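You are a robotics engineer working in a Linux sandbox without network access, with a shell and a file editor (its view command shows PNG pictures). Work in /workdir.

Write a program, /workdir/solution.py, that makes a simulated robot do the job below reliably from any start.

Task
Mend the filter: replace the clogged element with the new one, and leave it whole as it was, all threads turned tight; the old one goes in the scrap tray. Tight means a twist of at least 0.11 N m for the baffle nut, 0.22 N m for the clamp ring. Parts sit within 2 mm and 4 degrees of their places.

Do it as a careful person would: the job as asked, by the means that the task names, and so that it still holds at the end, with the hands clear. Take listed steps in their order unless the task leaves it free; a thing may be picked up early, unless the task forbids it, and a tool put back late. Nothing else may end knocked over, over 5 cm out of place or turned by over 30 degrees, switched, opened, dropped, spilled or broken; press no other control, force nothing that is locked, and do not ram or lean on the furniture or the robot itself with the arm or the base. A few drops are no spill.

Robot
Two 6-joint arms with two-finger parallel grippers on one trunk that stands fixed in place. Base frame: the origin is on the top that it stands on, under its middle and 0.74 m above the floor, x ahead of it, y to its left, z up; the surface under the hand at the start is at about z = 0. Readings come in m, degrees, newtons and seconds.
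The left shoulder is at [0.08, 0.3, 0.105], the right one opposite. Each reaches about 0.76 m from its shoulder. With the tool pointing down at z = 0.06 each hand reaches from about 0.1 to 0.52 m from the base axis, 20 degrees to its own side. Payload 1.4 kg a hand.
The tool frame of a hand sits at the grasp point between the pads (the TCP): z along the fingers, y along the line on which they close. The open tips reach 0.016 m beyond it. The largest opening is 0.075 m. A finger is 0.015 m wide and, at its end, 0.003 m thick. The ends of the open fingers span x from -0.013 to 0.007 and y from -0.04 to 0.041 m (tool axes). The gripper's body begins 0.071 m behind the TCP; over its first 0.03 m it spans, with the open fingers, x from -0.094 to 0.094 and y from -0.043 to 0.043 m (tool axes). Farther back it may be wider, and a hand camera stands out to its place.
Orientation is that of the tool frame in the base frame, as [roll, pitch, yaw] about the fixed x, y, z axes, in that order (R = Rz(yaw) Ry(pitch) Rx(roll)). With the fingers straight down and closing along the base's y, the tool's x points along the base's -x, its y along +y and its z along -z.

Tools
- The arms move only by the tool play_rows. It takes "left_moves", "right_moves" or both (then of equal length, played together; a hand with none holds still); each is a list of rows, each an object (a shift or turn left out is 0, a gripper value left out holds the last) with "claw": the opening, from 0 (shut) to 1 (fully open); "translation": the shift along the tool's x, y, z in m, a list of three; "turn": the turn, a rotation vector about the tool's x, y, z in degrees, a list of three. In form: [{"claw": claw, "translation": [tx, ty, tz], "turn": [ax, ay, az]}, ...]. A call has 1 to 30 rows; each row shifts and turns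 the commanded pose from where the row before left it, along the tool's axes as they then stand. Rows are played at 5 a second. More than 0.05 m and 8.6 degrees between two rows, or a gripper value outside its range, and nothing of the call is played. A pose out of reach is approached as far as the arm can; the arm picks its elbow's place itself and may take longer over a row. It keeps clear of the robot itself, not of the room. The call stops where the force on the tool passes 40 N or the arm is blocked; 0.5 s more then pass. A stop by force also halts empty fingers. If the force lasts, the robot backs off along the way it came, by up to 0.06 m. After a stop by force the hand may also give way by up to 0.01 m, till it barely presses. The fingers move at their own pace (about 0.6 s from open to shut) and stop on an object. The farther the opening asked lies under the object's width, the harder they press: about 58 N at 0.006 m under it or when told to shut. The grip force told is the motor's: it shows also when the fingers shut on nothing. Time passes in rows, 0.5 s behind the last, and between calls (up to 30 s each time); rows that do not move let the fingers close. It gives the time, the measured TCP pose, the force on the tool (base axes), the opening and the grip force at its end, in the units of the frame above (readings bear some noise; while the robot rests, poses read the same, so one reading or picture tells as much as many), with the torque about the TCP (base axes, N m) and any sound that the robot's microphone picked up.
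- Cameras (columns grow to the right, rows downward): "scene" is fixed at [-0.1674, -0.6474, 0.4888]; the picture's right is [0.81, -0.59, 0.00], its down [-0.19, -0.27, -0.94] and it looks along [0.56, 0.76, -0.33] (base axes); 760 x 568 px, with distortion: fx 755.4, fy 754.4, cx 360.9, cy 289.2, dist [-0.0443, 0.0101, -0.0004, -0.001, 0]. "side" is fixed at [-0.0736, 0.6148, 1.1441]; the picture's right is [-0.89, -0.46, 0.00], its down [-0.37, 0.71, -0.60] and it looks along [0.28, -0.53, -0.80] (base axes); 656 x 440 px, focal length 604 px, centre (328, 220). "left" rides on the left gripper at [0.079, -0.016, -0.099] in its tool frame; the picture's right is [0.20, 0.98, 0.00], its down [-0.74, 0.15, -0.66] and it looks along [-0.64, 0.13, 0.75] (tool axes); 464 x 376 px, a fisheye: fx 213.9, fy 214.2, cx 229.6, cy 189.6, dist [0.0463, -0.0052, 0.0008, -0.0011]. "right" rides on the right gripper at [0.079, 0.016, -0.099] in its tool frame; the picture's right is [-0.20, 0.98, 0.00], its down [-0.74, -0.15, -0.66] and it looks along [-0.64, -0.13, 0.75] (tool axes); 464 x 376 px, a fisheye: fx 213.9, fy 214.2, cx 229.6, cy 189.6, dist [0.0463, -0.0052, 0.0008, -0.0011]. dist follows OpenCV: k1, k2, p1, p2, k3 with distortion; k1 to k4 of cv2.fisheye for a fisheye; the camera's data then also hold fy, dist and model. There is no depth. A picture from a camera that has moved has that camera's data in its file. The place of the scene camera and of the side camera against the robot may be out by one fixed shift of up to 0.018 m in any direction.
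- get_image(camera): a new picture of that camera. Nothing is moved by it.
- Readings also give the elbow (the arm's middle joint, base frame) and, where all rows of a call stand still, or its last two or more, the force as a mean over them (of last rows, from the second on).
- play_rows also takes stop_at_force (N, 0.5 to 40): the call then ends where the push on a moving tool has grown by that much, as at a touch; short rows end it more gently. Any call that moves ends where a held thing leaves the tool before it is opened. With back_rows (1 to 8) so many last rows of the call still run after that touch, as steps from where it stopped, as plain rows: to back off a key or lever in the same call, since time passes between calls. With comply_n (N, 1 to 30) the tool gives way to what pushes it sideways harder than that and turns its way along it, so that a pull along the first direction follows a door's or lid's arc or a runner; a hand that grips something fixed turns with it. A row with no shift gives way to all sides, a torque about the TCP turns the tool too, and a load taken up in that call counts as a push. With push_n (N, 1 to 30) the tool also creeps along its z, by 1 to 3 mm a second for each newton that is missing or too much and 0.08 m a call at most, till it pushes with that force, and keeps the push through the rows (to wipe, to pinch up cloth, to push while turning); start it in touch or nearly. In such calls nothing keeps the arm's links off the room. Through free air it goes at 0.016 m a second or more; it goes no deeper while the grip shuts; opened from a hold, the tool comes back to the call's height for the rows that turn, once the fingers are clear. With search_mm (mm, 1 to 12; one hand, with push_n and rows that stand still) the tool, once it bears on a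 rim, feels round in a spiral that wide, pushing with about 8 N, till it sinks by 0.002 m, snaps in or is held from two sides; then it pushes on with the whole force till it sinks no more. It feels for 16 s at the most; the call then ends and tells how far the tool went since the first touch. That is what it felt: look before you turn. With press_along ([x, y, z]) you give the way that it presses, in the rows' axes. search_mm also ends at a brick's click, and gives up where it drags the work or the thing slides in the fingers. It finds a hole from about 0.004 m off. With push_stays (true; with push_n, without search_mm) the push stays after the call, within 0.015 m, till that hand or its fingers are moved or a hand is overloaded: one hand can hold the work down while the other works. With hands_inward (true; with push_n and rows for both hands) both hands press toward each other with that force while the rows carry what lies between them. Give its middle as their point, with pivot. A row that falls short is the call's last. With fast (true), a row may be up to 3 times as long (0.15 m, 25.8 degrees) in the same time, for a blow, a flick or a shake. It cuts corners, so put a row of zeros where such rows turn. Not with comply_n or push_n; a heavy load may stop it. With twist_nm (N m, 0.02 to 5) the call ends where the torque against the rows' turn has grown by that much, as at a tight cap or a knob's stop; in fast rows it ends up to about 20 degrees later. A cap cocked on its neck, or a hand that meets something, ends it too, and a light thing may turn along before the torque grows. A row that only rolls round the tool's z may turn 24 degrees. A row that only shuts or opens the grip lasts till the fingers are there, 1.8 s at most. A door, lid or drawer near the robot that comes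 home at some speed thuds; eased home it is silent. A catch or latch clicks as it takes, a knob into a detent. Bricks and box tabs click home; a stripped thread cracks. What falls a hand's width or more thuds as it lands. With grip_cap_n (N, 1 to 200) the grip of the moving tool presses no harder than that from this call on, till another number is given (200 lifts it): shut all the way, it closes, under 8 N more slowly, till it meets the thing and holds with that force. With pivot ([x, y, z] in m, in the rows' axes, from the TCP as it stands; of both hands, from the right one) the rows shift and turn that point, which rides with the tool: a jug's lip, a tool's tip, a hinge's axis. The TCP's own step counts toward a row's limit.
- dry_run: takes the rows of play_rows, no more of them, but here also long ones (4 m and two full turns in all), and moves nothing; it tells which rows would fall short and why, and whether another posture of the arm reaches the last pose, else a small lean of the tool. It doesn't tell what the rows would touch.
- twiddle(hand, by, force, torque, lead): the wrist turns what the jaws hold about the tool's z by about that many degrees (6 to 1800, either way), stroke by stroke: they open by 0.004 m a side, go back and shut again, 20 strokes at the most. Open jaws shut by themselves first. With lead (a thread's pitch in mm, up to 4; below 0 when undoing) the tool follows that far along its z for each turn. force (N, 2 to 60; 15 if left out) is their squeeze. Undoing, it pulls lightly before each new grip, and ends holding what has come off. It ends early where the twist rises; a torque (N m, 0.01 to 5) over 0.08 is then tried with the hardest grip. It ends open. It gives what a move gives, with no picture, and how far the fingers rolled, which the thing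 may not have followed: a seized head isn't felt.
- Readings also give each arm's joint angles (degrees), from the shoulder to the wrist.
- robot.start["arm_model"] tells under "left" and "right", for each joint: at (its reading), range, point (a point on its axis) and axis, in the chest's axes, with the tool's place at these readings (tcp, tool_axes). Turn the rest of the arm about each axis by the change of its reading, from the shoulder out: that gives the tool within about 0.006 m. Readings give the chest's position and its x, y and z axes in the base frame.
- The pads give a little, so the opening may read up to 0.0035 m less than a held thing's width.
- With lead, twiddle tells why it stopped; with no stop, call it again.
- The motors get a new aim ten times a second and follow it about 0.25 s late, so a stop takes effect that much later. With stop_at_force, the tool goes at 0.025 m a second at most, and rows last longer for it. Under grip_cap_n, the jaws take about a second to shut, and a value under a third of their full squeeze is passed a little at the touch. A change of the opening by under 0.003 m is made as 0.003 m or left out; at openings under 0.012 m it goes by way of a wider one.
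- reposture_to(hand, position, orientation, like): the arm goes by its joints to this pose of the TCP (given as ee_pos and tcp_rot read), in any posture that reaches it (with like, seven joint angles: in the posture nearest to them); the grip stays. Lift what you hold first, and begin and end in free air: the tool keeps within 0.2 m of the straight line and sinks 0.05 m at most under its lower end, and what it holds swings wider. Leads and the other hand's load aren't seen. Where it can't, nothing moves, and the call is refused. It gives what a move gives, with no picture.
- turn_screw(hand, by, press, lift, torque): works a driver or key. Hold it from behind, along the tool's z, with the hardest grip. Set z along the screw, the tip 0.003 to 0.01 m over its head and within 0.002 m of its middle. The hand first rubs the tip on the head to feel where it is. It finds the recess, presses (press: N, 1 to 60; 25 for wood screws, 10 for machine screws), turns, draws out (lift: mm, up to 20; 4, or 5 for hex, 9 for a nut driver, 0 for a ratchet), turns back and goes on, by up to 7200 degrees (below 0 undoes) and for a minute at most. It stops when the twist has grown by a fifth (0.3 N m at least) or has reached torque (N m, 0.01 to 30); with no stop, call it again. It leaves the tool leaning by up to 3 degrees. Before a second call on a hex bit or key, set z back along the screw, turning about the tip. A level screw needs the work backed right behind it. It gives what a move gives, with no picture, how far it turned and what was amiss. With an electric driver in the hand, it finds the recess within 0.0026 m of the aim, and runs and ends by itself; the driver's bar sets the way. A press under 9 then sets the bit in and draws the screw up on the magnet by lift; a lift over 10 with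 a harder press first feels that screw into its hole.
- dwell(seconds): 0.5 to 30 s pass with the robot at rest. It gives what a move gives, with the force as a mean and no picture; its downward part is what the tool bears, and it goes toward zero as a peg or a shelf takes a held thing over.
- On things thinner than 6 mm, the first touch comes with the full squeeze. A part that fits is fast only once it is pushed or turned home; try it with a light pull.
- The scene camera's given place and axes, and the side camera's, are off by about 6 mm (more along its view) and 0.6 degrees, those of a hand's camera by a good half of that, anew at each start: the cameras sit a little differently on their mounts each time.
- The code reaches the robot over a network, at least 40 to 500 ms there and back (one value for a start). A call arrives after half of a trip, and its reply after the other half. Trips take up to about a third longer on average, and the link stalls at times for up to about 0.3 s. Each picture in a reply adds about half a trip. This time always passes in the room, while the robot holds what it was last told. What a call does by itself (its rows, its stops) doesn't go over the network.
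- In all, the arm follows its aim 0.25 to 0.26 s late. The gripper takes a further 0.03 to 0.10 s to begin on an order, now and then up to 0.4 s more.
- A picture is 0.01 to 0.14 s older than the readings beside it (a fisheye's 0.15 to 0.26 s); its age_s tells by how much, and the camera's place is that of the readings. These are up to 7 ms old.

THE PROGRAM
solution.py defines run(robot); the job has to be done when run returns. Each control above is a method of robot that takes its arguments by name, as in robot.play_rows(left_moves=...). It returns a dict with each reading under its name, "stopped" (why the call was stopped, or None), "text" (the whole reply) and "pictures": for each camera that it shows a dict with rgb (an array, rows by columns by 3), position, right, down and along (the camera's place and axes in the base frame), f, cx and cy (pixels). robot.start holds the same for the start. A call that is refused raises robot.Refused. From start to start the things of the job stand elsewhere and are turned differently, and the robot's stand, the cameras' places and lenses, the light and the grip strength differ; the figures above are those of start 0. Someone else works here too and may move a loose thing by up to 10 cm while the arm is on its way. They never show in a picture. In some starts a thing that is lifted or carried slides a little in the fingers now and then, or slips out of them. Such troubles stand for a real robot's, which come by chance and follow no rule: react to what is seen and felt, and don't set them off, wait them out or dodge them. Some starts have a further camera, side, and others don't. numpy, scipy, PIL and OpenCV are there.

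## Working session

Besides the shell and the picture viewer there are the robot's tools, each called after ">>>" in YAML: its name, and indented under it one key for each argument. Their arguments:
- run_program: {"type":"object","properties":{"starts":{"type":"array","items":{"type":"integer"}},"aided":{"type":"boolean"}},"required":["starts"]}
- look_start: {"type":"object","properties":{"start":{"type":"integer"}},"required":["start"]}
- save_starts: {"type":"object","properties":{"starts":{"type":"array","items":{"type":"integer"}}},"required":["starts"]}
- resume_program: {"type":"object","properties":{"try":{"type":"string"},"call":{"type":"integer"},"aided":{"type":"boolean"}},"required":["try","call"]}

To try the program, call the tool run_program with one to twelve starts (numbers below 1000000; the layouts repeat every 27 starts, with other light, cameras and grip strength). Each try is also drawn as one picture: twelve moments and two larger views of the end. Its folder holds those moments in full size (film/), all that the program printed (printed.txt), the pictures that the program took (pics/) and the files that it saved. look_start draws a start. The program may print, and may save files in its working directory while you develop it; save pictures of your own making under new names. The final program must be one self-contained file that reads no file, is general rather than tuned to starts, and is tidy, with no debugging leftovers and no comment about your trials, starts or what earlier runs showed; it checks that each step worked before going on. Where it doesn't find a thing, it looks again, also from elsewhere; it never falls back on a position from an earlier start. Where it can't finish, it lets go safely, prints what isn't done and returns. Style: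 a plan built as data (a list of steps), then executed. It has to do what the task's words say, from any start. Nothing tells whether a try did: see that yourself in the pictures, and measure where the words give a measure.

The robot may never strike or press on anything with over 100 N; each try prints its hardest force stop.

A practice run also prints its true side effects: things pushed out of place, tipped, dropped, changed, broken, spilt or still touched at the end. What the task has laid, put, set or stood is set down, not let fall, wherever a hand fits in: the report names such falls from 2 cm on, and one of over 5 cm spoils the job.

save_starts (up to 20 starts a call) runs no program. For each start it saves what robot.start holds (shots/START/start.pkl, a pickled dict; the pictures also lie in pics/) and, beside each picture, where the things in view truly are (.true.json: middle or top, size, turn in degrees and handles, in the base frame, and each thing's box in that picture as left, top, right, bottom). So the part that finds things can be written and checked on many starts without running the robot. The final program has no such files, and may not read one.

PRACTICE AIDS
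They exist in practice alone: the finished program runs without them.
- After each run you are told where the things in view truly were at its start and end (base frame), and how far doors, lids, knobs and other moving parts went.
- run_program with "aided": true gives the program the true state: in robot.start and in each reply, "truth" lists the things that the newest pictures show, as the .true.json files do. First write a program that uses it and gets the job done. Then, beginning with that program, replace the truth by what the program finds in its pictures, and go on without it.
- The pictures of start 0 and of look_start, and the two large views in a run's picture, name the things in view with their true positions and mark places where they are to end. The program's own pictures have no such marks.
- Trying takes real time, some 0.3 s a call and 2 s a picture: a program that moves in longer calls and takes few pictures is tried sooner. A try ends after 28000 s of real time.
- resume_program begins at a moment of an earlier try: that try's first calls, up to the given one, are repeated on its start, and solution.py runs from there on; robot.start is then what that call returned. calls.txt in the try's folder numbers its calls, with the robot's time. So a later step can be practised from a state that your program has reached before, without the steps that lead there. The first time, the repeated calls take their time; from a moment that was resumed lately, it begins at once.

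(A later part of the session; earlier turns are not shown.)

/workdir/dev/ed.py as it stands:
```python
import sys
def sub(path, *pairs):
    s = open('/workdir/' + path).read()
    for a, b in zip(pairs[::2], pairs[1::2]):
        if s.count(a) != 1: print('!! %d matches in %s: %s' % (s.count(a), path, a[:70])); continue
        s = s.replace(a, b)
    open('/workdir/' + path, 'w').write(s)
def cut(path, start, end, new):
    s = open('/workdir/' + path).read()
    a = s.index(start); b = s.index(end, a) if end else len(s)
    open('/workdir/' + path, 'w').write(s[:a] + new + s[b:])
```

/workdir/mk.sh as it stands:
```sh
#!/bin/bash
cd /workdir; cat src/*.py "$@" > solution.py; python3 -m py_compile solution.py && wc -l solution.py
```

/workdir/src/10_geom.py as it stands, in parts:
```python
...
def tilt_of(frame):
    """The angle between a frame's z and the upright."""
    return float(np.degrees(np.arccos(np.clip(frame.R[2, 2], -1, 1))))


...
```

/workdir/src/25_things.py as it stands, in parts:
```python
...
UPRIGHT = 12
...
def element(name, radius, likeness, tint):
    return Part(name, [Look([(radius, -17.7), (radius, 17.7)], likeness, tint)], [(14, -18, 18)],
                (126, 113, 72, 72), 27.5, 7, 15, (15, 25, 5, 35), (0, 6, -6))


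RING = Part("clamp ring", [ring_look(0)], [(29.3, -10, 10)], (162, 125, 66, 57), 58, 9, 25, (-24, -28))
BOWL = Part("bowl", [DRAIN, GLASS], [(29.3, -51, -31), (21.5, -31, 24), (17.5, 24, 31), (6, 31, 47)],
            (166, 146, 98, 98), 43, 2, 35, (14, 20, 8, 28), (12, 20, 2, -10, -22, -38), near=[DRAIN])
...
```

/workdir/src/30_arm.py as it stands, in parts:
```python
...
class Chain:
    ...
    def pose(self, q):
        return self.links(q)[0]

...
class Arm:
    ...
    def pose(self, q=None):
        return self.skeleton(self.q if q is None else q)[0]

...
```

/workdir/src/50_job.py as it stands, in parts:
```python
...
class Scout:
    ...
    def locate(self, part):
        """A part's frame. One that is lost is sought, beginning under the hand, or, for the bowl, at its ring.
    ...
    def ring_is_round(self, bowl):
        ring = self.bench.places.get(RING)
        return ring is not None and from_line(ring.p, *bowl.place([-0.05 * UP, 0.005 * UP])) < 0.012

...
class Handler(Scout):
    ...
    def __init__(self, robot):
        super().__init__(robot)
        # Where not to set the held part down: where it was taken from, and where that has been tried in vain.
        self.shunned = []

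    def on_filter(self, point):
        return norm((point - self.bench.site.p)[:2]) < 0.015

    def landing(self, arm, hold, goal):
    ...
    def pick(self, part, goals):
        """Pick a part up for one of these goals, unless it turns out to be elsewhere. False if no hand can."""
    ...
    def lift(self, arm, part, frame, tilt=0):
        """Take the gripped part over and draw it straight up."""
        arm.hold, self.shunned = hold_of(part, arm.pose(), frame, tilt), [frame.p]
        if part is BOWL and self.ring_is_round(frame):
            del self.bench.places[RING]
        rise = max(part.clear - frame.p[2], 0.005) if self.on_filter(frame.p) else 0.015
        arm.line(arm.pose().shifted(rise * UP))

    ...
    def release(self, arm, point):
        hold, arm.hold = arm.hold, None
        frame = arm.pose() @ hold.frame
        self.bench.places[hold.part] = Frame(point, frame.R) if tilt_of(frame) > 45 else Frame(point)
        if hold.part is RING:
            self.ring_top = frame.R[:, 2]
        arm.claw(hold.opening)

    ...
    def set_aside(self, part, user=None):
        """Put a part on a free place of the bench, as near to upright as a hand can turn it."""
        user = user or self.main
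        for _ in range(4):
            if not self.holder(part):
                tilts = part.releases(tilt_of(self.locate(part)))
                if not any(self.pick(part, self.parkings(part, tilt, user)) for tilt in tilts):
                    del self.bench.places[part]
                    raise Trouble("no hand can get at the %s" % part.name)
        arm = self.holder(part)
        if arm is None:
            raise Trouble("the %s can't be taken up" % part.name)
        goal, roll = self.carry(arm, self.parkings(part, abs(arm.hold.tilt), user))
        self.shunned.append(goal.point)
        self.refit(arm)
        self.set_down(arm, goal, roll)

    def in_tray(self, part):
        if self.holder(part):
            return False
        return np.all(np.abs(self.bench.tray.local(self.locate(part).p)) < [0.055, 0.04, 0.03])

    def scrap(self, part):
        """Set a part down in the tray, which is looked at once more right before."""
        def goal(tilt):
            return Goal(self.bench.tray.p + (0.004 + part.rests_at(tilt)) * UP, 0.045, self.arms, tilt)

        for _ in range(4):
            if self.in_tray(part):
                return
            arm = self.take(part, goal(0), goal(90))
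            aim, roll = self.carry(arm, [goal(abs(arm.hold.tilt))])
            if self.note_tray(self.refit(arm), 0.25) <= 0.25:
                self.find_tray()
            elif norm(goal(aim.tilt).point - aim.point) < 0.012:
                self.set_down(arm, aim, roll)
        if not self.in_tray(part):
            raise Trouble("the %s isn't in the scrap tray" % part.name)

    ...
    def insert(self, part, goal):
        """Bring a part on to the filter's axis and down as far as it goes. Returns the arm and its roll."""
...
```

>>> run_program:
  starts: [200,201,202,203,204,205,206,207]
  aided: true

```text
start 200: the program ran to its end; ended at 1586 s after 694 calls; force stops 0; side effects: af old was dropped, not set down; picture: runs/039_start200/film.png
truly, at the start (base frame, m): new element middle [0.227, -0.166, 0.018], turned 146.0 degrees; filter bowl middle [0.26, -0.05, 0.098], turned -90.0 degrees; baffle nut middle [0.26, -0.05, 0.098], turned -90.0 degrees; clamp ring middle [0.26, -0.05, 0.057], turned -90.0 degrees; clogged element middle [0.26, -0.05, 0.072], turned -90.0 degrees; scrap top [0.362, 0.213, 0.004], turned -102.0 degrees; scrap tray middle [0.362, 0.213, 0.015], turned -102.0 degrees; filter leaflet middle [0.589, -0.05, 0.234], turned -90.0 degrees
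truly, at the end (base frame, m): new element middle [0.26, -0.05, 0.072], turned 67.0 degrees; filter bowl middle [0.26, -0.05, 0.098], turned -87.0 degrees; baffle nut middle [0.26, -0.05, 0.098], turned 104.0 degrees; clamp ring middle [0.26, -0.05, 0.057], turned -72.0 degrees; clogged element middle [0.392, 0.252, 0.022], turned -64.0 degrees; scrap top [0.365, 0.22, 0.004], turned -100.0 degrees; scrap tray middle [0.365, 0.22, 0.015], turned -100.0 degrees
                                                                                                                                                                                                                                                                                                                                                                                                                                                                                                                                                                                                                                                                                                                                                                                                                                                                                                                                                                                                                                                                                                                                                                                                                                                                                                                                                                                                                                                                                                                                                                                                                                                                                                                                                                                                                                                                                                                                                                                                           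                                                                                                                                                                                                                                                                                                                                                                                                                                                                                                                                                                  >> DONE 694 / DONE 694

start 201: the program ran to its end; ended at 4972 s after 2373 calls; force stops 0; side effects: af old was dropped, not set down; picture: runs/039_start201/film.png
truly, at the start (base frame, m): new element middle [0.228, -0.22, 0.018], turned -16.0 degrees; filter bowl middle [0.26, -0.1, 0.098], turned -90.0 degrees; baffle nut middle [0.26, -0.1, 0.098], turned -90.0 degrees; clamp ring middle [0.26, -0.1, 0.057], turned -90.0 degrees; clogged element middle [0.26, -0.1, 0.072], turned -90.0 degrees; scrap top [0.187, 0.15, 0.004], turned -63.0 degrees; filter leaflet middle [0.589, -0.1, 0.234], turned -90.0 degrees; scrap tray middle [0.187, 0.15, 0.015], turned -63.0 degrees
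truly, at the end (base frame, m): new element middle [0.473, -0.274, 0.014], turned 174.0 degrees; filter bowl middle [0.116, -0.062, 0.047], turned -58.0 degrees; baffle nut middle [0.367, -0.325, 0.008], turned 160.0 degrees; clamp ring middle [0.116, -0.061, 0.01], turned -37.0 degrees; clogged element middle [0.193, 0.138, 0.022], turned -50.0 degrees; scrap top [0.187, 0.15, 0.004], turned -63.0 degrees; scrap tray middle [0.187, 0.15, 0.015], turned -63.0 degrees
                                                                                                                                                                                                                                                                                                                                                                                                                                                                                                                                                                                                                                                                                                                                                                                                                                                                                                                                                                                                                                                                                                                                                                                                                                                                                                                                                                                                                                                                                                                                                                                                                                                                                                                                                                                                                                                                                                                                                                                                     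                                                                                                                                                                                                                                                                                                                  >> put the new element on the stem: the right arm was held up (out of reach). / put the new element on the stem: the new element is nowhere to be seen. / put the new element on the stem: the new element is nowhere to be seen. / NOT DONE put the new element on the stem

start 202: the program ran to its end; ended at 1894 s after 887 calls; force stops 0; side effects: af old was dropped, not set down; picture: runs/039_start202/film.png
truly, at the start (base frame, m): new element middle [0.052, -0.063, 0.018], turned -100.0 degrees; filter bowl middle [0.16, 0.0, 0.098], turned -90.0 degrees; baffle nut middle [0.16, 0.0, 0.098], turned -90.0 degrees; clamp ring middle [0.16, 0.0, 0.057], turned -90.0 degrees; clogged element middle [0.16, 0.0, 0.072], turned -90.0 degrees; scrap top [0.26, 0.214, 0.004], turned -94.0 degrees; scrap tray middle [0.26, 0.214, 0.015], turned -94.0 degrees; filter leaflet middle [0.489, 0.0, 0.234], turned -90.0 degrees
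truly, at the end (base frame, m): new element middle [0.16, 0.0, 0.072], turned 143.0 degrees; filter bowl middle [0.16, 0.001, 0.098], turned -88.0 degrees; baffle nut middle [0.16, 0.0, 0.098], turned 20.0 degrees; clamp ring middle [0.16, 0.0, 0.057], turned -50.0 degrees; clogged element middle [0.269, 0.21, 0.022], turned -35.0 degrees; scrap top [0.26, 0.214, 0.004], turned -94.0 degrees; scrap tray middle [0.26, 0.214, 0.015], turned -94.0 degrees
                                                                                                                                                                                                                                                                                                                                                                                                                                                                                                                                                                                                                                                                                                                                                                                                                                                                                                                                                                                                                                                                                                                                                                                                                                                                                                                                                                                                                                                                                                                                                                                                                                                                                                                                                                                                                                                                                                                                                                                                                    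                                                                                                                                                                                                                                                                                                                                                                                                                                                                                                                                                         >> DONE 887 / DONE 887

start 203: the program ran to its end; ended at 1581 s after 723 calls; force stops 0; side effects: af old was dropped, not set down; picture: runs/039_start203/film.png
truly, at the start (base frame, m): new element middle [0.259, -0.147, 0.018], turned 137.0 degrees; filter bowl middle [0.16, 0.0, 0.098], turned -90.0 degrees; baffle nut middle [0.16, 0.0, 0.098], turned -90.0 degrees; clamp ring middle [0.16, 0.0, 0.057], turned -90.0 degrees; clogged element middle [0.16, 0.0, 0.072], turned -90.0 degrees; scrap top [0.257, 0.254, 0.004], turned -115.0 degrees; scrap tray middle [0.257, 0.254, 0.015], turned -115.0 degrees; filter leaflet middle [0.481, -0.001, 0.234], turned -91.0 degrees
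truly, at the end (base frame, m): new element middle [0.161, 0.0, 0.072], turned -74.0 degrees; filter bowl middle [0.16, 0.001, 0.098], turned -91.0 degrees; baffle nut middle [0.16, 0.0, 0.098], turned -137.0 degrees; clamp ring middle [0.16, 0.0, 0.057], turned -74.0 degrees; clogged element middle [0.264, 0.238, 0.022], turned -5.0 degrees; scrap top [0.257, 0.254, 0.004], turned -115.0 degrees; scrap tray middle [0.257, 0.254, 0.015], turned -115.0 degrees
                                                                                                                                                                                                                                                                                                                                                                                                                                                                                                                                                                                                                                                                                                                                                                                                                                                                                                                                                                                                                                                                                                                                                                                                                                                                                                                                                                                                                                                                                                                                                                                                                                                                                                                                                                                                                                                                                                                                                                                                             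                                                                                                                                                                                                                                                                                                                                                                                                                                                                                                                                                                >> DONE 723 / DONE 723

start 204: the program ran to its end; ended at 1760 s after 893 calls; force stops 0; side effects: af old was dropped, not set down; picture: runs/039_start204/film.png
truly, at the start (base frame, m): new element middle [0.172, -0.125, 0.018], turned -122.0 degrees; filter bowl middle [0.26, 0.0, 0.098], turned -90.0 degrees; baffle nut middle [0.26, 0.0, 0.098], turned -90.0 degrees; clamp ring middle [0.26, 0.0, 0.057], turned -90.0 degrees; clogged element middle [0.26, 0.0, 0.072], turned -90.0 degrees; scrap top [0.249, 0.193, 0.004], turned -128.0 degrees; scrap tray middle [0.249, 0.193, 0.015], turned -128.0 degrees; filter leaflet middle [0.589, 0.0, 0.234], turned -90.0 degrees
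truly, at the end (base frame, m): new element middle [0.26, 0.0, 0.072], turned -86.0 degrees; filter bowl middle [0.26, 0.0, 0.098], turned -86.0 degrees; baffle nut middle [0.26, 0.0, 0.098], turned -11.0 degrees; clamp ring middle [0.26, 0.0, 0.057], turned -70.0 degrees; clogged element middle [0.241, 0.199, 0.022], turned -63.0 degrees; scrap top [0.248, 0.194, 0.004], turned -128.0 degrees; scrap tray middle [0.248, 0.194, 0.015], turned -128.0 degrees
                                                                                                                                                                                                                                                                                                                                                                                                                                                                                                                                                                                                                                                                                                                                                                                                                                                                                                                                                                                                                                                                                                                                                                                                                                                                                                                                                                                                                                                                                                                                                                                                                                                                                                                                                                                                                                                                                                                                                                                                                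                                                                                                                                                                                                                                                                                                                                                                                                                                                                          >> put the new element on the stem: the new element doesn't go down into its place. / DONE 893 / DONE 893

start 205: the program ran to its end; ended at 1446 s after 680 calls; force stops 0; side effects: af old was dropped, not set down; picture: runs/039_start205/film.png
truly, at the start (base frame, m): new element middle [0.172, 0.129, 0.018], turned 85.0 degrees; filter bowl middle [0.26, 0.05, 0.098], turned -90.0 degrees; baffle nut middle [0.26, 0.05, 0.098], turned -90.0 degrees; clamp ring middle [0.26, 0.05, 0.057], turned -90.0 degrees; clogged element middle [0.26, 0.05, 0.072], turned -90.0 degrees; scrap top [0.256, 0.331, 0.004], turned -101.0 degrees; scrap tray middle [0.256, 0.331, 0.015], turned -101.0 degrees; filter leaflet middle [0.589, 0.05, 0.234], turned -90.0 degrees
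truly, at the end (base frame, m): new element middle [0.26, 0.05, 0.072], turned -178.0 degrees; filter bowl middle [0.26, 0.051, 0.098], turned -88.0 degrees; baffle nut middle [0.26, 0.05, 0.098], turned -66.0 degrees; clamp ring middle [0.26, 0.05, 0.057], turned -53.0 degrees; clogged element middle [0.281, 0.288, 0.022], turned -15.0 degrees; scrap top [0.256, 0.331, 0.004], turned -101.0 degrees; scrap tray middle [0.256, 0.331, 0.015], turned -101.0 degrees
                                                                                                                                                                                                                                                                                                                                                                                                                                                                                                                                                                                                                                                                                                                                                                                                                                                                                                                                                                                                                                                                                                                                                                                                                                                                                                                                                                                                                                                                                                                                                                                                                                                                                                                                                                                                                                                                                                                                                                                                          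                                                                                                                                                                                                                                                                                                                                                                                                                                                                                                                                                                   >> DONE 680 / DONE 680

start 206: the program ran to its end; ended at 2832 s after 1392 calls; force stops 0; side effects: af old was dropped, not set down; picture: runs/039_start206/film.png
truly, at the start (base frame, m): new element middle [0.073, -0.113, 0.018], turned 178.0 degrees; filter bowl middle [0.26, 0.0, 0.098], turned -90.0 degrees; baffle nut middle [0.26, 0.0, 0.098], turned -90.0 degrees; clamp ring middle [0.26, 0.0, 0.057], turned -90.0 degrees; clogged element middle [0.26, 0.0, 0.072], turned -90.0 degrees; scrap top [0.321, 0.176, 0.004], turned -101.0 degrees; scrap tray middle [0.321, 0.176, 0.015], turned -101.0 degrees; filter leaflet middle [0.589, 0.0, 0.234], turned -90.0 degrees
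truly, at the end (base frame, m): new element middle [0.26, 0.0, 0.072], turned 39.0 degrees; filter bowl middle [0.261, 0.0, 0.098], turned -91.0 degrees; baffle nut middle [0.26, 0.0, 0.098], turned 113.0 degrees; clamp ring middle [0.26, 0.0, 0.057], turned -61.0 degrees; clogged element middle [0.326, 0.127, 0.018], turned -12.0 degrees; scrap top [0.321, 0.173, 0.004], turned -101.0 degrees; scrap tray middle [0.321, 0.173, 0.015], turned -101.0 degrees
                                                                                                                                                                                                                                                                                                                                                                                                                                                                                                                                                                                                                                                                                                                                                                                                                                                                                                                                                                                                                                                                                                                                                                                                                                                                                                                                                                                                                                                                                                                                                                                                                                                                                                                                                                                                                                                                                                                                                                                                                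                                                                                                                                                                                                                                                                                                                                                                                                                                                                                                                                                           >> DONE 1392 / DONE 1392

start 207: the program ran to its end; ended at 1848 s after 847 calls; force stops 0; side effects: af old was dropped, not set down; picture: runs/039_start207/film.png
truly, at the start (base frame, m): new element middle [0.254, -0.261, 0.018], turned -58.0 degrees; filter bowl middle [0.26, -0.1, 0.098], turned -90.0 degrees; baffle nut middle [0.26, -0.1, 0.098], turned -90.0 degrees; clamp ring middle [0.26, -0.1, 0.057], turned -90.0 degrees; clogged element middle [0.26, -0.1, 0.072], turned -90.0 degrees; scrap top [0.329, 0.112, 0.004], turned -108.0 degrees; scrap tray middle [0.329, 0.112, 0.015], turned -108.0 degrees; filter leaflet middle [0.589, -0.1, 0.234], turned -90.0 degrees
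truly, at the end (base frame, m): new element middle [0.26, -0.1, 0.072], turned -25.0 degrees; filter bowl middle [0.261, -0.1, 0.098], turned -90.0 degrees; baffle nut middle [0.26, -0.1, 0.098], turned -62.0 degrees; clamp ring middle [0.26, -0.1, 0.057], turned -73.0 degrees; clogged element middle [0.315, 0.118, 0.022], turned -66.0 degrees; scrap top [0.329, 0.112, 0.004], turned -108.0 degrees; scrap tray middle [0.329, 0.112, 0.015], turned -108.0 degrees
                                                                                                                                                                                                                                                                                                                                                                                                                                                                                                                                                                                                                                                                                                                                                                                                                                                                                                                                                                                                                                                                                                                                                                                                                                                                                                                                                                                                                                                                                                                                                                                                                                                                                                                                                                                                                                                                                                                                                                                                           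                                                                                                                                                                                                                                                                                                                                                                                                                                                                                                                                                                  >> DONE 847 / DONE 847
```

```bash
cd /workdir; for n in 200 201 202 203 204 205 206 207; do echo "== $n"; grep -v '^ *$' runs/039_start$n/printed.txt | awk '/STEP 6/{f=1} /STEP 7/{f=0} f' | grep -E 'TEST|examine|carry|Trying to|!!' | grep -v 'test drop' | cut -c1-150 | head -8; done
```

```text
== 200
  [269] !! None {'heard': 'thud, thud'} o 0.0745
  TEST DROP at [ 89.4  275.6  147.94] share 0.64
  [297] examine -> True [337. 224.] clogged element [363.5 260.7  22.5] err [0.55 4.09 0.49] share 1.80 nofix
== 201
  [283] !! None {'heard': 'thud'} o 0.0751
  TEST DROP at [-76.02 254.83 138.41] share 0.74
  [299] examine -> True [174. 153.] clogged element [182.4 136.5  25. ] err [-0.06 -0.76  3.02] share 1.93
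== 202
  [279] !! None {'heard': 'thud'} o 0.0745
  TEST DROP at [ 86.46 222.48 124.86] share 0.71
  [294] examine -> True [234. 197.] clogged element [246.7 192.9  23.4] err [0.1  3.69 1.45] share 2.18 nofix
== 203
  [289] !! None {'heard': 'thud'} o 0.0748
  TEST DROP at [ 95.76 257.2  138.  ] share 0.72
  [304] examine -> True [235. 234.] clogged element [242.  218.   24.6] err [-0.41  3.09  2.59] share 2.09 nofix
== 204
  [285] !! None {'heard': 'thud'} o 0.0749
  TEST DROP at [-14.5  197.38 102.46] share 0.74
  [301] examine -> True [243. 206.] clogged element [237.4 209.4  22.4] err [-0.69  1.98  0.43] share 2.37
== 205
  [273] !! None {'heard': 'thud'} o 0.0751
  TEST DROP at [-19.88 283.42 152.02] share 0.64
  [301] examine -> True [225. 336.] clogged element [253.9 293.7  23.8] err [-0.18  2.48  1.84] share 2.08 nofix
== 206
  [283] !! None {'heard': 'thud'} o 0.0744
  TEST DROP at [ 53.14 180.01 104.07] share 0.74
  [312] examine -> True [292. 199.] clogged element [297.9 150.7  16.4] tilt 90@81 err [ 0.61  1.11 -1.58] true tilt 90 share 2.05
== 207
  [274] !! None {'heard': 'thud'} o 0.075
  TEST DROP at [ 79.44 214.54  76.92] share 0.88
  [289] examine -> False [324. 100.] clogged element None true [309.22 100.31  22.  ] share 1.09 nofix
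  [458] examine -> True [ 264. -158.] clogged element [311.  101.6  20.6] err [ 1.75  1.29 -1.43] share 1.94 nofix
```

```bash
cd /workdir && for n in 201 204 206; do echo "== $n"; grep -v '^ *$' runs/039_start$n/printed.txt | awk '/STEP 7/{f=1} /STEP 9/{f=0} f' | grep -E 'STEP|TEST|examine|approach|Trying to|feel|refit|Trace' | grep -v 'test drop' | cut -c1-165 | head -26; done; grep -h 'STEP 1[67]' -A3 runs/039_start20[0267]/printed.txt | cut -c1-150 | grep -v '^ *$'; grep -c EXC runs/039*/printed.txt
```

```text
== 201
STEP 7 [299] t=711.8 cpu=15 put the new element on the stem
  [303] approach new element [ 217.  -221.4   18.3] . -> (right [ 217.  -221.4   25.3] tilt 165@-3 .) for tilt 0 lean 15 w 28 q [ 26. -23. 135.  54.  96.  28.]
  TEST DROP at [ -28.72 -112.26  152.63] share 0.45
  [328] examine -> False [ 224. -213.] new element None true [ 462.41 -274.78   14.  ] true tilt 90 share 0.00
  [371] examine -> False [ 452. -253.] new element None true [ 462.41 -274.78   14.  ] true tilt 90 share 0.00 nofix
  [434] examine -> False [289. 601.] new element None true [ 462.41 -274.78   14.  ] true tilt 90 share 0.00 nofix
  [511] examine -> False [373. 615.] new element None true [ 462.41 -274.78   14.  ] true tilt 90 share 0.00
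  [542] examine -> False [  56. -161.] new element None true [ 462.41 -274.78   14.  ] true tilt 90 share 0.00
Trying to put the new element on the stem: the right arm was held up (out of reach).
  [577] examine -> False [ 45. -26.] new element None true [ 462.41 -274.78   14.  ] true tilt 90 share 1.29 nofix
  [598] examine -> False [ 459. -276.] new element None true [ 462.41 -274.78   14.  ] true tilt 90 share 0.00 nofix
  [726] examine -> False [373. 630.] new element None true [ 462.41 -274.78   14.  ] true tilt 90 share 0.00
  [766] examine -> False [  55. -165.] new element None true [ 462.41 -274.78   14.  ] true tilt 90 share 0.00
  [783] examine -> False [ 57. 180.] new element None true [ 462.41 -274.78   14.  ] true tilt 90 share 0.00 nofix
  [811] examine -> False [180. 194.] new element None true [ 462.41 -274.78   14.  ] true tilt 90 share 0.00 nofix
  [826] examine -> False [231. 578.] new element None true [ 462.41 -274.78   14.  ] true tilt 90 share 0.00 nofix
Trying to put the new element on the stem: the new element is nowhere to be seen.
  [841] examine -> False [230. 579.] new element None true [ 462.41 -274.78   14.  ] true tilt 90 share 0.00 nofix
  [866] examine -> False [ 460. -275.] new element None true [ 462.41 -274.78   14.  ] true tilt 90 share 0.00 nofix
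  [997] examine -> False [372. 623.] new element None true [ 462.41 -274.78   14.  ] true tilt 90 share 0.00 nofix
  [1048] examine -> False [180. 195.] new element None true [ 462.41 -274.78   14.  ] true tilt 90 share 0.00 nofix
  [1064] examine -> False [ 65. 177.] new element None true [ 462.41 -274.78   14.  ] true tilt 90 share 1.13 nofix
  [1076] examine -> False [181. 112.] new element None true [ 462.41 -274.78   14.  ] true tilt 90 share 0.00
  [1091] examine -> False [52. 58.] new element None true [ 462.41 -274.78   14.  ] true tilt 90 share 0.00 nofix
  [1109] examine -> False [  80. -143.] new element None true [ 462.41 -274.78   14.  ] true tilt 90 share 0.99
Trying to put the new element on the stem: the new element is nowhere to be seen.
== 204
STEP 7 [301] t=587.5 cpu=16 put the new element on the stem
  [307] approach new element [ 168.3 -117.5   18.2] . -> (right [ 168.3 -117.5   25.2] tilt 165@41 .) for tilt 0 lean 15 w 28 q [ 60. -18. 133.  48.  95.  18.]
  TEST DROP at [ -77.48 -105.86  159.49] share 0.45
  [332] examine -> True [180. -97.] new element [179.  -95.9  13.9] tilt 90@63 err [-1.14 -1.38 -0.09] true tilt 90 share 2.20
  [344] approach new element [179.  -95.9  13.9] tilt 90@63 . -> None for tilt 10
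  [347] approach new element [179.  -95.9  13.9] tilt 90@63 . -> (right [179.8 -94.3  23. ] tilt 155@63 .) for tilt 20 lean -45 w 28 q [ 60. -22. 138.  35.  89.  -4.
  [362] refit right -> . hold [5.8 0.  5. ] lean -42.4 share 1.00 true [ 4.9 -1.  10.4] tilt 160
  [380] examine -> True [ 333. -295.] new element [ 325.2 -299.8   21. ] err [-1.91 -2.23  2.97] true tilt 180 share 2.25 nofix
  [383] approach new element [ 325.2 -299.8   21. ] . -> (right [ 325.2 -299.8   28. ] tilt 165@-0 .) for tilt 0 lean 15 w 28 q [ -0.  -6. 123.  45.  90.  -2.]
  [395] refit right -> . hold [2.9 0.  5.8] lean 13.7 share 1.00 true [0.6 0.2 8.9] tilt 180
  [401] feel right 0.113 -60 -> True at [  0.4  -0.9 108.3]
  [407] feel right 0.072 -60 -> False at [-1.  -0.2 74.9]
  [411] refit right -> . hold [3.5 0.  5.1] lean 11.7 share 0.92 true [0.7 0.1 8.8] tilt 179
  [416] feel right 0.113 -60 -> True at [  0.4  -0.3 110.3]
  [422] feel right 0.072 -60 -> False at [-1.4 -0.2 75.7]
  [426] refit right -> . hold [ 3.5 -0.   5.8] lean 9.9 share 1.00 true [0.2 0.5 8.7] tilt 177
  [431] feel right 0.113 -60 -> True at [  0.6   0.5 110.6]
  [437] feel right 0.072 -60 -> False at [-0.5 -0.6 75.5]
Trying to put the new element on the stem: the new element doesn't go down into its place.
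  [443] refit right -> . hold [ 2.6 -0.   7.3] lean 10.8 share 1.00 true [1.9 2.2 9. ] tilt 175
  [453] approach new element [ 376.1 -286.7   18.4] . -> (right [ 376.1 -286.7   25.4] tilt 165@2 .) for tilt 0 lean 15 w 28 q [  2.   5. 112.  45.  90.  -2.]
  [466] refit right -> . hold [ 4.  -0.   3.2] lean 12.3 share 0.97 true [1.5 0.4 6.8] tilt 179
  [471] feel right 0.113 -60 -> True at [  0.8   0.4 109.4]
  [477] feel right 0.072 -60 -> False at [-1.7 -0.  75. ]
  [481] refit right -> . hold [ 4.4 -0.   2.9] lean 10.8 share 0.99 true [1.6 0.2 6.2] tilt 178
  [485] feel right 0.113 -60 -> True at [  0.4  -0.3 108.6]
== 206
STEP 7 [312] t=660.4 cpu=20 put the new element on the stem
  [318] approach new element [  55.3 -105.1   18. ] . -> (right [  55.3 -105.1   25. ] tilt 165@63 .) for tilt 0 lean 15 w 28 q [ 89. -23. 135.  51.  94.  24.]
  TEST DROP at [-150.82  -79.47  142.82] share 0.45
  [343] examine -> True [ 87. -60.] new element [ 68.3 -70.6  15.3] tilt 90@66 err [-2.1  -0.99  1.29] true tilt 90 share 2.18
  [347] approach new element [ 68.3 -70.6  15.3] tilt 90@66 . -> (right [ 67.1 -73.2  19.4] tilt 145@66 .) for tilt 10 lean -45 w 28 q [ 94. -32. 146.  31. 105.  21.
  [361] refit right -> . hold [1.1 0.  3.5] lean -44.8 share 1.00 true [ 0.1 -0.5  7.9] tilt 170
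  [379] examine -> True [ 348. -259.] new element [ 341.  -259.3   19.7]  share 2.25 nofix
  [382] approach new element [ 341.  -259.3   19.7] . -> (right [ 341.  -259.3   26.7] tilt 165@7 .) for tilt 0 lean 15 w 28 q [  3.  -2. 119.  44.  87.  -6.]
  [396] refit right -> . hold [ 0.2 -0.   7.4] lean 15.1 share 1.00 true [-0.9  0.5  7.9] tilt 179
  [401] feel right 0.113 0 -> True at [ -0.8  -0.2 105.7]
  [403] feel right 0.072 0 -> True at [-0.  -0.8 72.3]
STEP 8 [408] t=841.9 cpu=35 start the baffle nut on its thread
  [411] approach baffle nut [104.   32.2   7.1] . -> (right [104.   32.2  18.1] tilt 176@83 .) for tilt 0 lean 4 w 31 q [79. 19. 99. 54. 86. -5.]
  TEST DROP at [ -1.81  -4.11 129.34] share 0.89
  [436] examine -> False [237.  15.] baffle nut None  share 1.75
  [472] examine -> False [ 8. 33.] baffle nut None  share 1.11
  [536] examine -> False [ 13. -19.] baffle nut None  share 1.38
  [559] examine -> False [  53. -178.] baffle nut None  share 1.17
  [601] examine -> False [-15. 706.] baffle nut None  share 0.00 nofix
  [658] examine -> False [ 93. 735.] baffle nut None  share 0.00 nofix
  [734] examine -> True [205. -31.] baffle nut [  54.9 -173.     9.7] tilt 180@-117  share 1.68
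  [734] approach baffle nut [  54.9 -173.     9.7] tilt 180@-117 . -> None for tilt 10
  [734] approach baffle nut [  54.9 -173.     9.7] tilt 180@-117 . -> None for tilt 20
  [734] approach baffle nut [  54.9 -173.     9.7] tilt 180@-117 . -> None for tilt 35
  [742] approach baffle nut [  54.9 -173.     9.7] tilt 180@-117 . -> None for tilt 90
  [771] approach baffle nut [  54.9 -173.     9.7] tilt 180@-117 . -> None for tilt 102
STEP 16 [684] t=1563.8 cpu=65 see that the clogged element is still in the scrap tray
  [692] trace -> [364.5 259.3  22.5] clogged element err [1.53 2.74 0.47] share 0.72
STEP 17 [692] t=1580.2 cpu=65 take the hands clear
DONE 694
--
STEP 16 [876] t=1868.1 cpu=153 see that the clogged element is still in the scrap tray
  [885] trace -> [246.5 191.8  23.2] clogged element err [-0.08  2.57  1.23] share 0.95
STEP 17 [885] t=1887.1 cpu=154 take the hands clear
DONE 887
--
STEP 16 [1379] t=2805.7 cpu=284 see that the clogged element is still in the scrap tray
  [1389] trace -> [297.5 151.2  17. ] tilt 90@82 clogged element err [ 0.2   1.64 -0.95] true tilt 90 share 0.84
STEP 17 [1389] t=2825.0 cpu=285 take the hands clear
DONE 1392
--
STEP 16 [837] t=1824.1 cpu=77 see that the clogged element is still in the scrap tray
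  [845] trace -> [310.4 102.1  21.1] clogged element err [ 1.23  1.75 -0.88] share 1.00
STEP 17 [845] t=1840.8 cpu=78 take the hands clear
DONE 847
runs/039_start200/printed.txt:0
runs/039_start201/printed.txt:0
runs/039_start202/printed.txt:0
runs/039_start203/printed.txt:0
runs/039_start204/printed.txt:0
runs/039_start205/printed.txt:0
runs/039_start206/printed.txt:0
runs/039_start207/printed.txt:0
```

```bash
cd /workdir && python3 - <<'E'
import sys; sys.path.insert(0,'dev')
from ed import sub, cut
sub('src/50_job.py',
'''        self.shunned = []

''','''        self.shunned = []
        # The parts that have been taken up and not set down since.
        self.unset = set()

''',
'''        if part is BOWL and self.ring_is_round(frame):
            del self.bench.places[RING]
        rise''','''        self.unset.add(part)
        if part is BOWL and self.ring_is_round(frame):
            del self.bench.places[RING]
        rise''',
'''        frame = arm.pose() @ hold.frame
        self.bench.places[hold.part]''','''        frame = arm.pose() @ hold.frame
        self.unset.discard(hold.part)
        self.bench.places[hold.part]''',
'''        """Set a part down in the tray, which is looked at once more right before."""
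''','''        """Set a part down in the tray, which is looked at right before. One that has fallen in is set down anew."""
''',
'''        for _ in range(4):
            if self.in_tray(part):
                return
''','''        for _ in range(4):
            if part in self.unset and self.in_tray(part):
                self.unset.discard(part)
                self.pick(part, [goal(0 if tilt_of(self.locate(part)) < UPRIGHT else 90)])
            if self.in_tray(part):
                return
''')
sub('src/25_things.py','(126, 113, 72, 72)','(126, 113, 74, 72)')
E
./mk.sh; python3 dev/lint.py; cd runs/039_start201; ls pics | grep png | awk -F_ '$1>590 && $1<680' | tr '\n' ' '; ls film; grep -n "get_image" calls.txt | awk '$1+0>585 && $1+0<600'
```

```text
2082 solution.py
unused []
undefined []
long []
592_right.png 596_right.png 600_right.png 611_right.png 616_right.png 622_right.png 628_right.png 632_right.png 636_right.png 641_right.png 645_right.png 650_right.png 654_right.png 658_right.png 663_right.png 670_left.png 674_left.png 678_left.png 00_0s.png
01_80s.png
02_215s.png
03_441s.png
04_859s.png
05_1182s.png
06_1793s.png
07_2454s.png
08_3016s.png
09_3525s.png
10_4339s.png
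11_4972s.png
586:586 1307.0 s get_image
590:590 1314.1 s get_image
594:594 1321.0 s get_image
598:598 1330.6 s get_image
```

```bash
cd /workdir/runs/039_start201; python3 -c "
import cv2,numpy as np
a=[cv2.imread('pics/%s_right.png'%n) for n in (592,596,600)]
s=cv2.imread('/workdir/start0/pics/000_side.png'); f=cv2.imread('film/11_4972s.png')
top=np.hstack(a); W=top.shape[1]
b=np.hstack([cv2.resize(s,(656,440)),cv2.resize(f,(W-656,int((W-656)*f.shape[0]/f.shape[1])))[:440]])
cv2.imwrite('/workdir/v/m.png',np.vstack([top,b]))"
```

```text
(no output)
```

View /workdir/v/m.png

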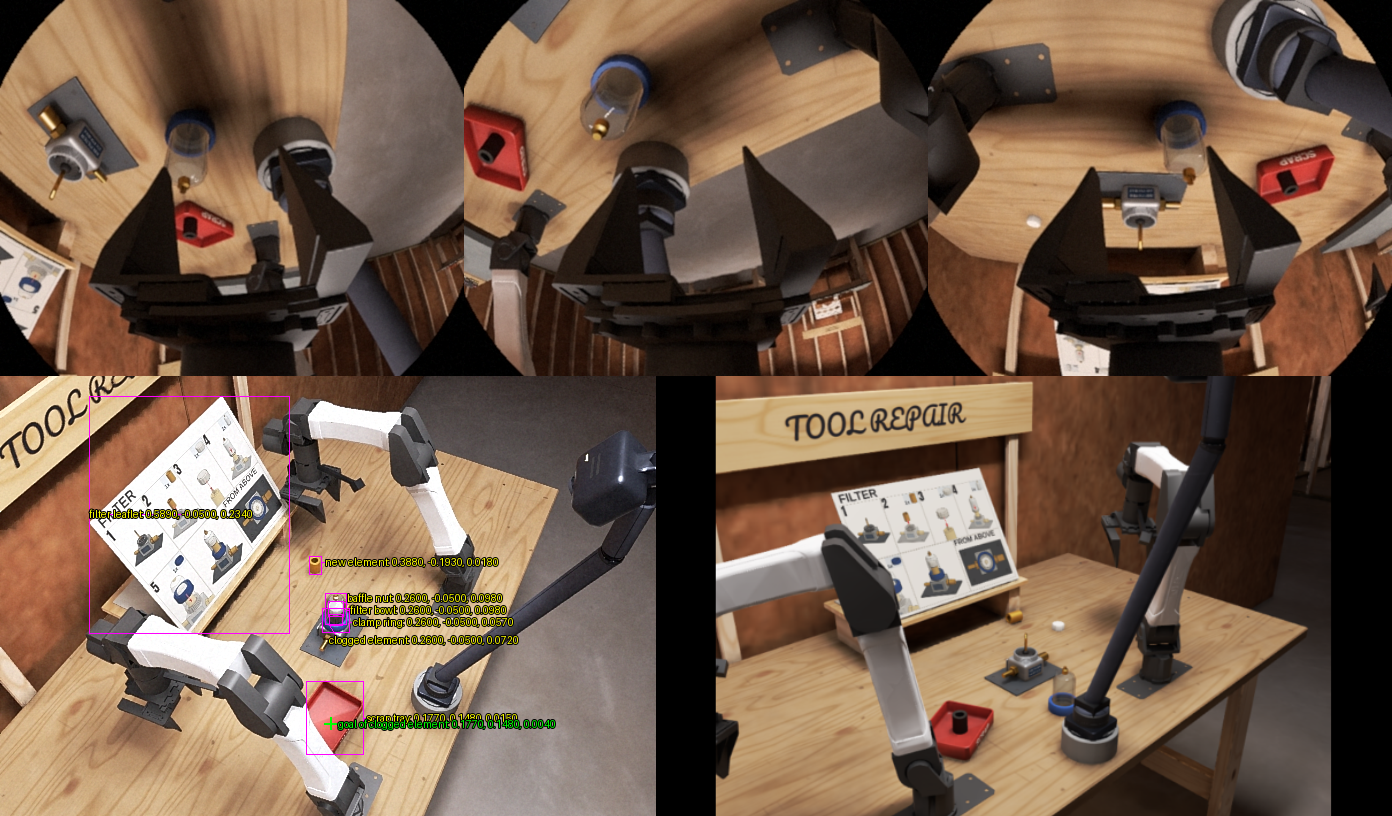

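```bash
cd /workdir && sed -i '$d' dev/main.py && echo "RESUME, LAST, DROPS, SPIN = None, 7, {6: 0.72}, 5" >> dev/main.py && ./mk.sh dev/dbg.py dev/main.py
```

```text
2256 solution.py
```

>>> run_program:
  starts: [200,202,205,206,207]
  aided: true

```text
start 200: the program ran to its end; ended at 701 s after 309 calls; force stops 0; side effects: af old was dropped, not set down; picture: runs/040_start200/film.png
truly, at the start (base frame, m): new element middle [0.227, -0.166, 0.018], turned 146.0 degrees; filter bowl middle [0.26, -0.05, 0.098], turned -90.0 degrees; baffle nut middle [0.26, -0.05, 0.098], turned -90.0 degrees; clamp ring middle [0.26, -0.05, 0.057], turned -90.0 degrees; clogged element middle [0.26, -0.05, 0.072], turned -90.0 degrees; scrap top [0.362, 0.213, 0.004], turned -102.0 degrees; scrap tray middle [0.362, 0.213, 0.015], turned -102.0 degrees; filter leaflet middle [0.589, -0.05, 0.234], turned -90.0 degrees
truly, at the end (base frame, m): new element middle [0.227, -0.166, 0.018], turned 146.0 degrees; filter bowl middle [0.123, -0.024, 0.047], turned -62.0 degrees; baffle nut middle [0.377, -0.259, 0.008], turned -106.0 degrees; clamp ring middle [0.122, -0.023, 0.01], turned -37.0 degrees; clogged element middle [0.356, 0.219, 0.022], turned -46.0 degrees; scrap top [0.362, 0.214, 0.004], turned -102.0 degrees; scrap tray middle [0.362, 0.214, 0.015], turned -102.0 degrees; filter leaflet middle [0.589, -0.05, 0.234], turned -90.0 degrees
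                                                                                                                                                                                                                                                                                                                                                                                                                                                                                                                                                                                                                                                                                                                                                                                                                                                                                                                                                                                                                                                                                                                                                                                                                                                                                                                                                                                                                                                                                                                                                                                                                                                                                                                                                                                                                                                                                                                                                                                                                                                                                                                                                                                                                                                                                                                                                                                                                                                                                                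                                                                                        >> DONE 309

start 202: the program ran to its end; ended at 695 s after 322 calls; force stops 0; side effects: af old was dropped, not set down; picture: runs/040_start202/film.png
truly, at the start (base frame, m): new element middle [0.052, -0.063, 0.018], turned -100.0 degrees; filter bowl middle [0.16, 0.0, 0.098], turned -90.0 degrees; baffle nut middle [0.16, 0.0, 0.098], turned -90.0 degrees; clamp ring middle [0.16, 0.0, 0.057], turned -90.0 degrees; clogged element middle [0.16, 0.0, 0.072], turned -90.0 degrees; scrap top [0.26, 0.214, 0.004], turned -94.0 degrees; scrap tray middle [0.26, 0.214, 0.015], turned -94.0 degrees; filter leaflet middle [0.489, 0.0, 0.234], turned -90.0 degrees
truly, at the end (base frame, m): new element middle [0.052, -0.063, 0.018], turned -100.0 degrees; filter bowl middle [0.271, -0.146, 0.047], turned -129.0 degrees; baffle nut middle [0.31, -0.308, 0.008], turned 133.0 degrees; clamp ring middle [0.271, -0.146, 0.01], turned -83.0 degrees; clogged element middle [0.258, 0.215, 0.022], turned -61.0 degrees; scrap top [0.26, 0.214, 0.004], turned -94.0 degrees; scrap tray middle [0.26, 0.214, 0.015], turned -94.0 degrees; filter leaflet middle [0.489, 0.0, 0.234], turned -90.0 degrees
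                                                                                                                                                                                                                                                                                                                                                                                                                                                                                                                                                                                                                                                                                                                                                                                                                                                                                                                                                                                                                                                                                                                                                                                                                                                                                                                                                                                                                                                                                                                                                                                                                                                                                                                                                                                                                                                                                                                                                                                                                                                                                                                                                                                                                                                                                                                                                                                                                                                                                                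                                                                                        >> DONE 322

start 205: the program ran to its end; ended at 664 s after 310 calls; force stops 0; side effects: af old was dropped, not set down; picture: runs/040_start205/film.png
truly, at the start (base frame, m): new element middle [0.172, 0.129, 0.018], turned 85.0 degrees; filter bowl middle [0.26, 0.05, 0.098], turned -90.0 degrees; baffle nut middle [0.26, 0.05, 0.098], turned -90.0 degrees; clamp ring middle [0.26, 0.05, 0.057], turned -90.0 degrees; clogged element middle [0.26, 0.05, 0.072], turned -90.0 degrees; scrap top [0.256, 0.331, 0.004], turned -101.0 degrees; scrap tray middle [0.256, 0.331, 0.015], turned -101.0 degrees; filter leaflet middle [0.589, 0.05, 0.234], turned -90.0 degrees
truly, at the end (base frame, m): new element middle [0.172, 0.129, 0.018], turned 85.0 degrees; filter bowl middle [0.371, 0.207, 0.047], turned -55.0 degrees; baffle nut middle [0.136, -0.001, 0.008], turned 179.0 degrees; clamp ring middle [0.37, 0.207, 0.01], turned -21.0 degrees; clogged element middle [0.253, 0.33, 0.022], turned 58.0 degrees; scrap top [0.256, 0.331, 0.004], turned -101.0 degrees; scrap tray middle [0.256, 0.331, 0.015], turned -101.0 degrees; filter leaflet middle [0.589, 0.05, 0.234], turned -90.0 degrees
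                                                                                                                                                                                                                                                                                                                                                                                                                                                                                                                                                                                                                                                                                                                                                                                                                                                                                                                                                                                                                                                                                                                                                                                                                                                                                                                                                                                                                                                                                                                                                                                                                                                                                                                                                                                                                                                                                                                                                                                                                                                                                                                                                                                                                                                                                                                                                                                                                                                                                                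                                                                                        >> DONE 310

start 206: the program ran to its end; ended at 670 s after 321 calls; force stops 0; side effects: af old was dropped, not set down; picture: runs/040_start206/film.png
truly, at the start (base frame, m): new element middle [0.073, -0.113, 0.018], turned 178.0 degrees; filter bowl middle [0.26, 0.0, 0.098], turned -90.0 degrees; baffle nut middle [0.26, 0.0, 0.098], turned -90.0 degrees; clamp ring middle [0.26, 0.0, 0.057], turned -90.0 degrees; clogged element middle [0.26, 0.0, 0.072], turned -90.0 degrees; scrap top [0.321, 0.176, 0.004], turned -101.0 degrees; scrap tray middle [0.321, 0.176, 0.015], turned -101.0 degrees; filter leaflet middle [0.589, 0.0, 0.234], turned -90.0 degrees
truly, at the end (base frame, m): new element middle [0.073, -0.113, 0.018], turned 178.0 degrees; filter bowl middle [0.295, -0.172, 0.047], turned -121.0 degrees; baffle nut middle [0.143, 0.0, 0.008], turned -129.0 degrees; clamp ring middle [0.294, -0.173, 0.01], turned -88.0 degrees; clogged element middle [0.317, 0.177, 0.022], turned -69.0 degrees; scrap top [0.321, 0.176, 0.004], turned -101.0 degrees; scrap tray middle [0.321, 0.176, 0.015], turned -101.0 degrees; filter leaflet middle [0.589, 0.0, 0.234], turned -90.0 degrees
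                                                                                                                                                                                                                                                                                                                                                                                                                                                                                                                                                                                                                                                                                                                                                                                                                                                                                                                                                                                                                                                                                                                                                                                                                                                                                                                                                                                                                                                                                                                                                                                                                                                                                                                                                                                                                                                                                                                                                                                                                                                                                                                                                                                                                                                                                                                                                                                                                                                                                                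                                                                                        >> DONE 321

start 207: the program ran to its end; ended at 705 s after 316 calls; force stops 0; side effects: af old was dropped, not set down; picture: runs/040_start207/film.png
truly, at the start (base frame, m): new element middle [0.254, -0.261, 0.018], turned -58.0 degrees; filter bowl middle [0.26, -0.1, 0.098], turned -90.0 degrees; baffle nut middle [0.26, -0.1, 0.098], turned -90.0 degrees; clamp ring middle [0.26, -0.1, 0.057], turned -90.0 degrees; clogged element middle [0.26, -0.1, 0.072], turned -90.0 degrees; scrap top [0.329, 0.112, 0.004], turned -108.0 degrees; scrap tray middle [0.329, 0.112, 0.015], turned -108.0 degrees; filter leaflet middle [0.589, -0.1, 0.234], turned -90.0 degrees
truly, at the end (base frame, m): new element middle [0.254, -0.261, 0.018], turned -58.0 degrees; filter bowl middle [0.123, -0.055, 0.047], turned -59.0 degrees; baffle nut middle [0.348, -0.41, 0.008], turned 142.0 degrees; clamp ring middle [0.123, -0.055, 0.01], turned -25.0 degrees; clogged element middle [0.328, 0.115, 0.022], turned -72.0 degrees; scrap top [0.328, 0.113, 0.004], turned -108.0 degrees; scrap tray middle [0.328, 0.113, 0.015], turned -108.0 degrees; filter leaflet middle [0.589, -0.1, 0.234], turned -90.0 degrees
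                                                                                                                                                                                                                                                                                                                                                                                                                                                                                                                                                                                                                                                                                                                                                                                                                                                                                                                                                                                                                                                                                                                                                                                                                                                                                                                                                                                                                                                                                                                                                                                                                                                                                                                                                                                                                                                                                                                                                                                                                                                                                                                                                                                                                                                                                                                                                                                                                                                                                                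                                                                                        >> DONE 316
```

```bash
cd /workdir && python3 - <<'E'
import sys; sys.path.insert(0,'dev')
from ed import sub, cut
sub('src/50_job.py',
'''        # The parts that have been taken up and not set down since.
        self.unset = set()
''','',
'''        self.unset.add(part)
''','',
'''        self.unset.discard(hold.part)
''','',
'''which is looked at right before. One that has fallen in is set down anew."""''','''which is looked at once more right before."""''',
'''            if part in self.unset and self.in_tray(part):
                self.unset.discard(part)
                self.pick(part, [goal(0 if tilt_of(self.locate(part)) < UPRIGHT else 90)])
''','')
E
./mk.sh; python3 dev/lint.py; grep -c unset solution.py
```

```text
2075 solution.py
unused []
undefined []
long []
0
```

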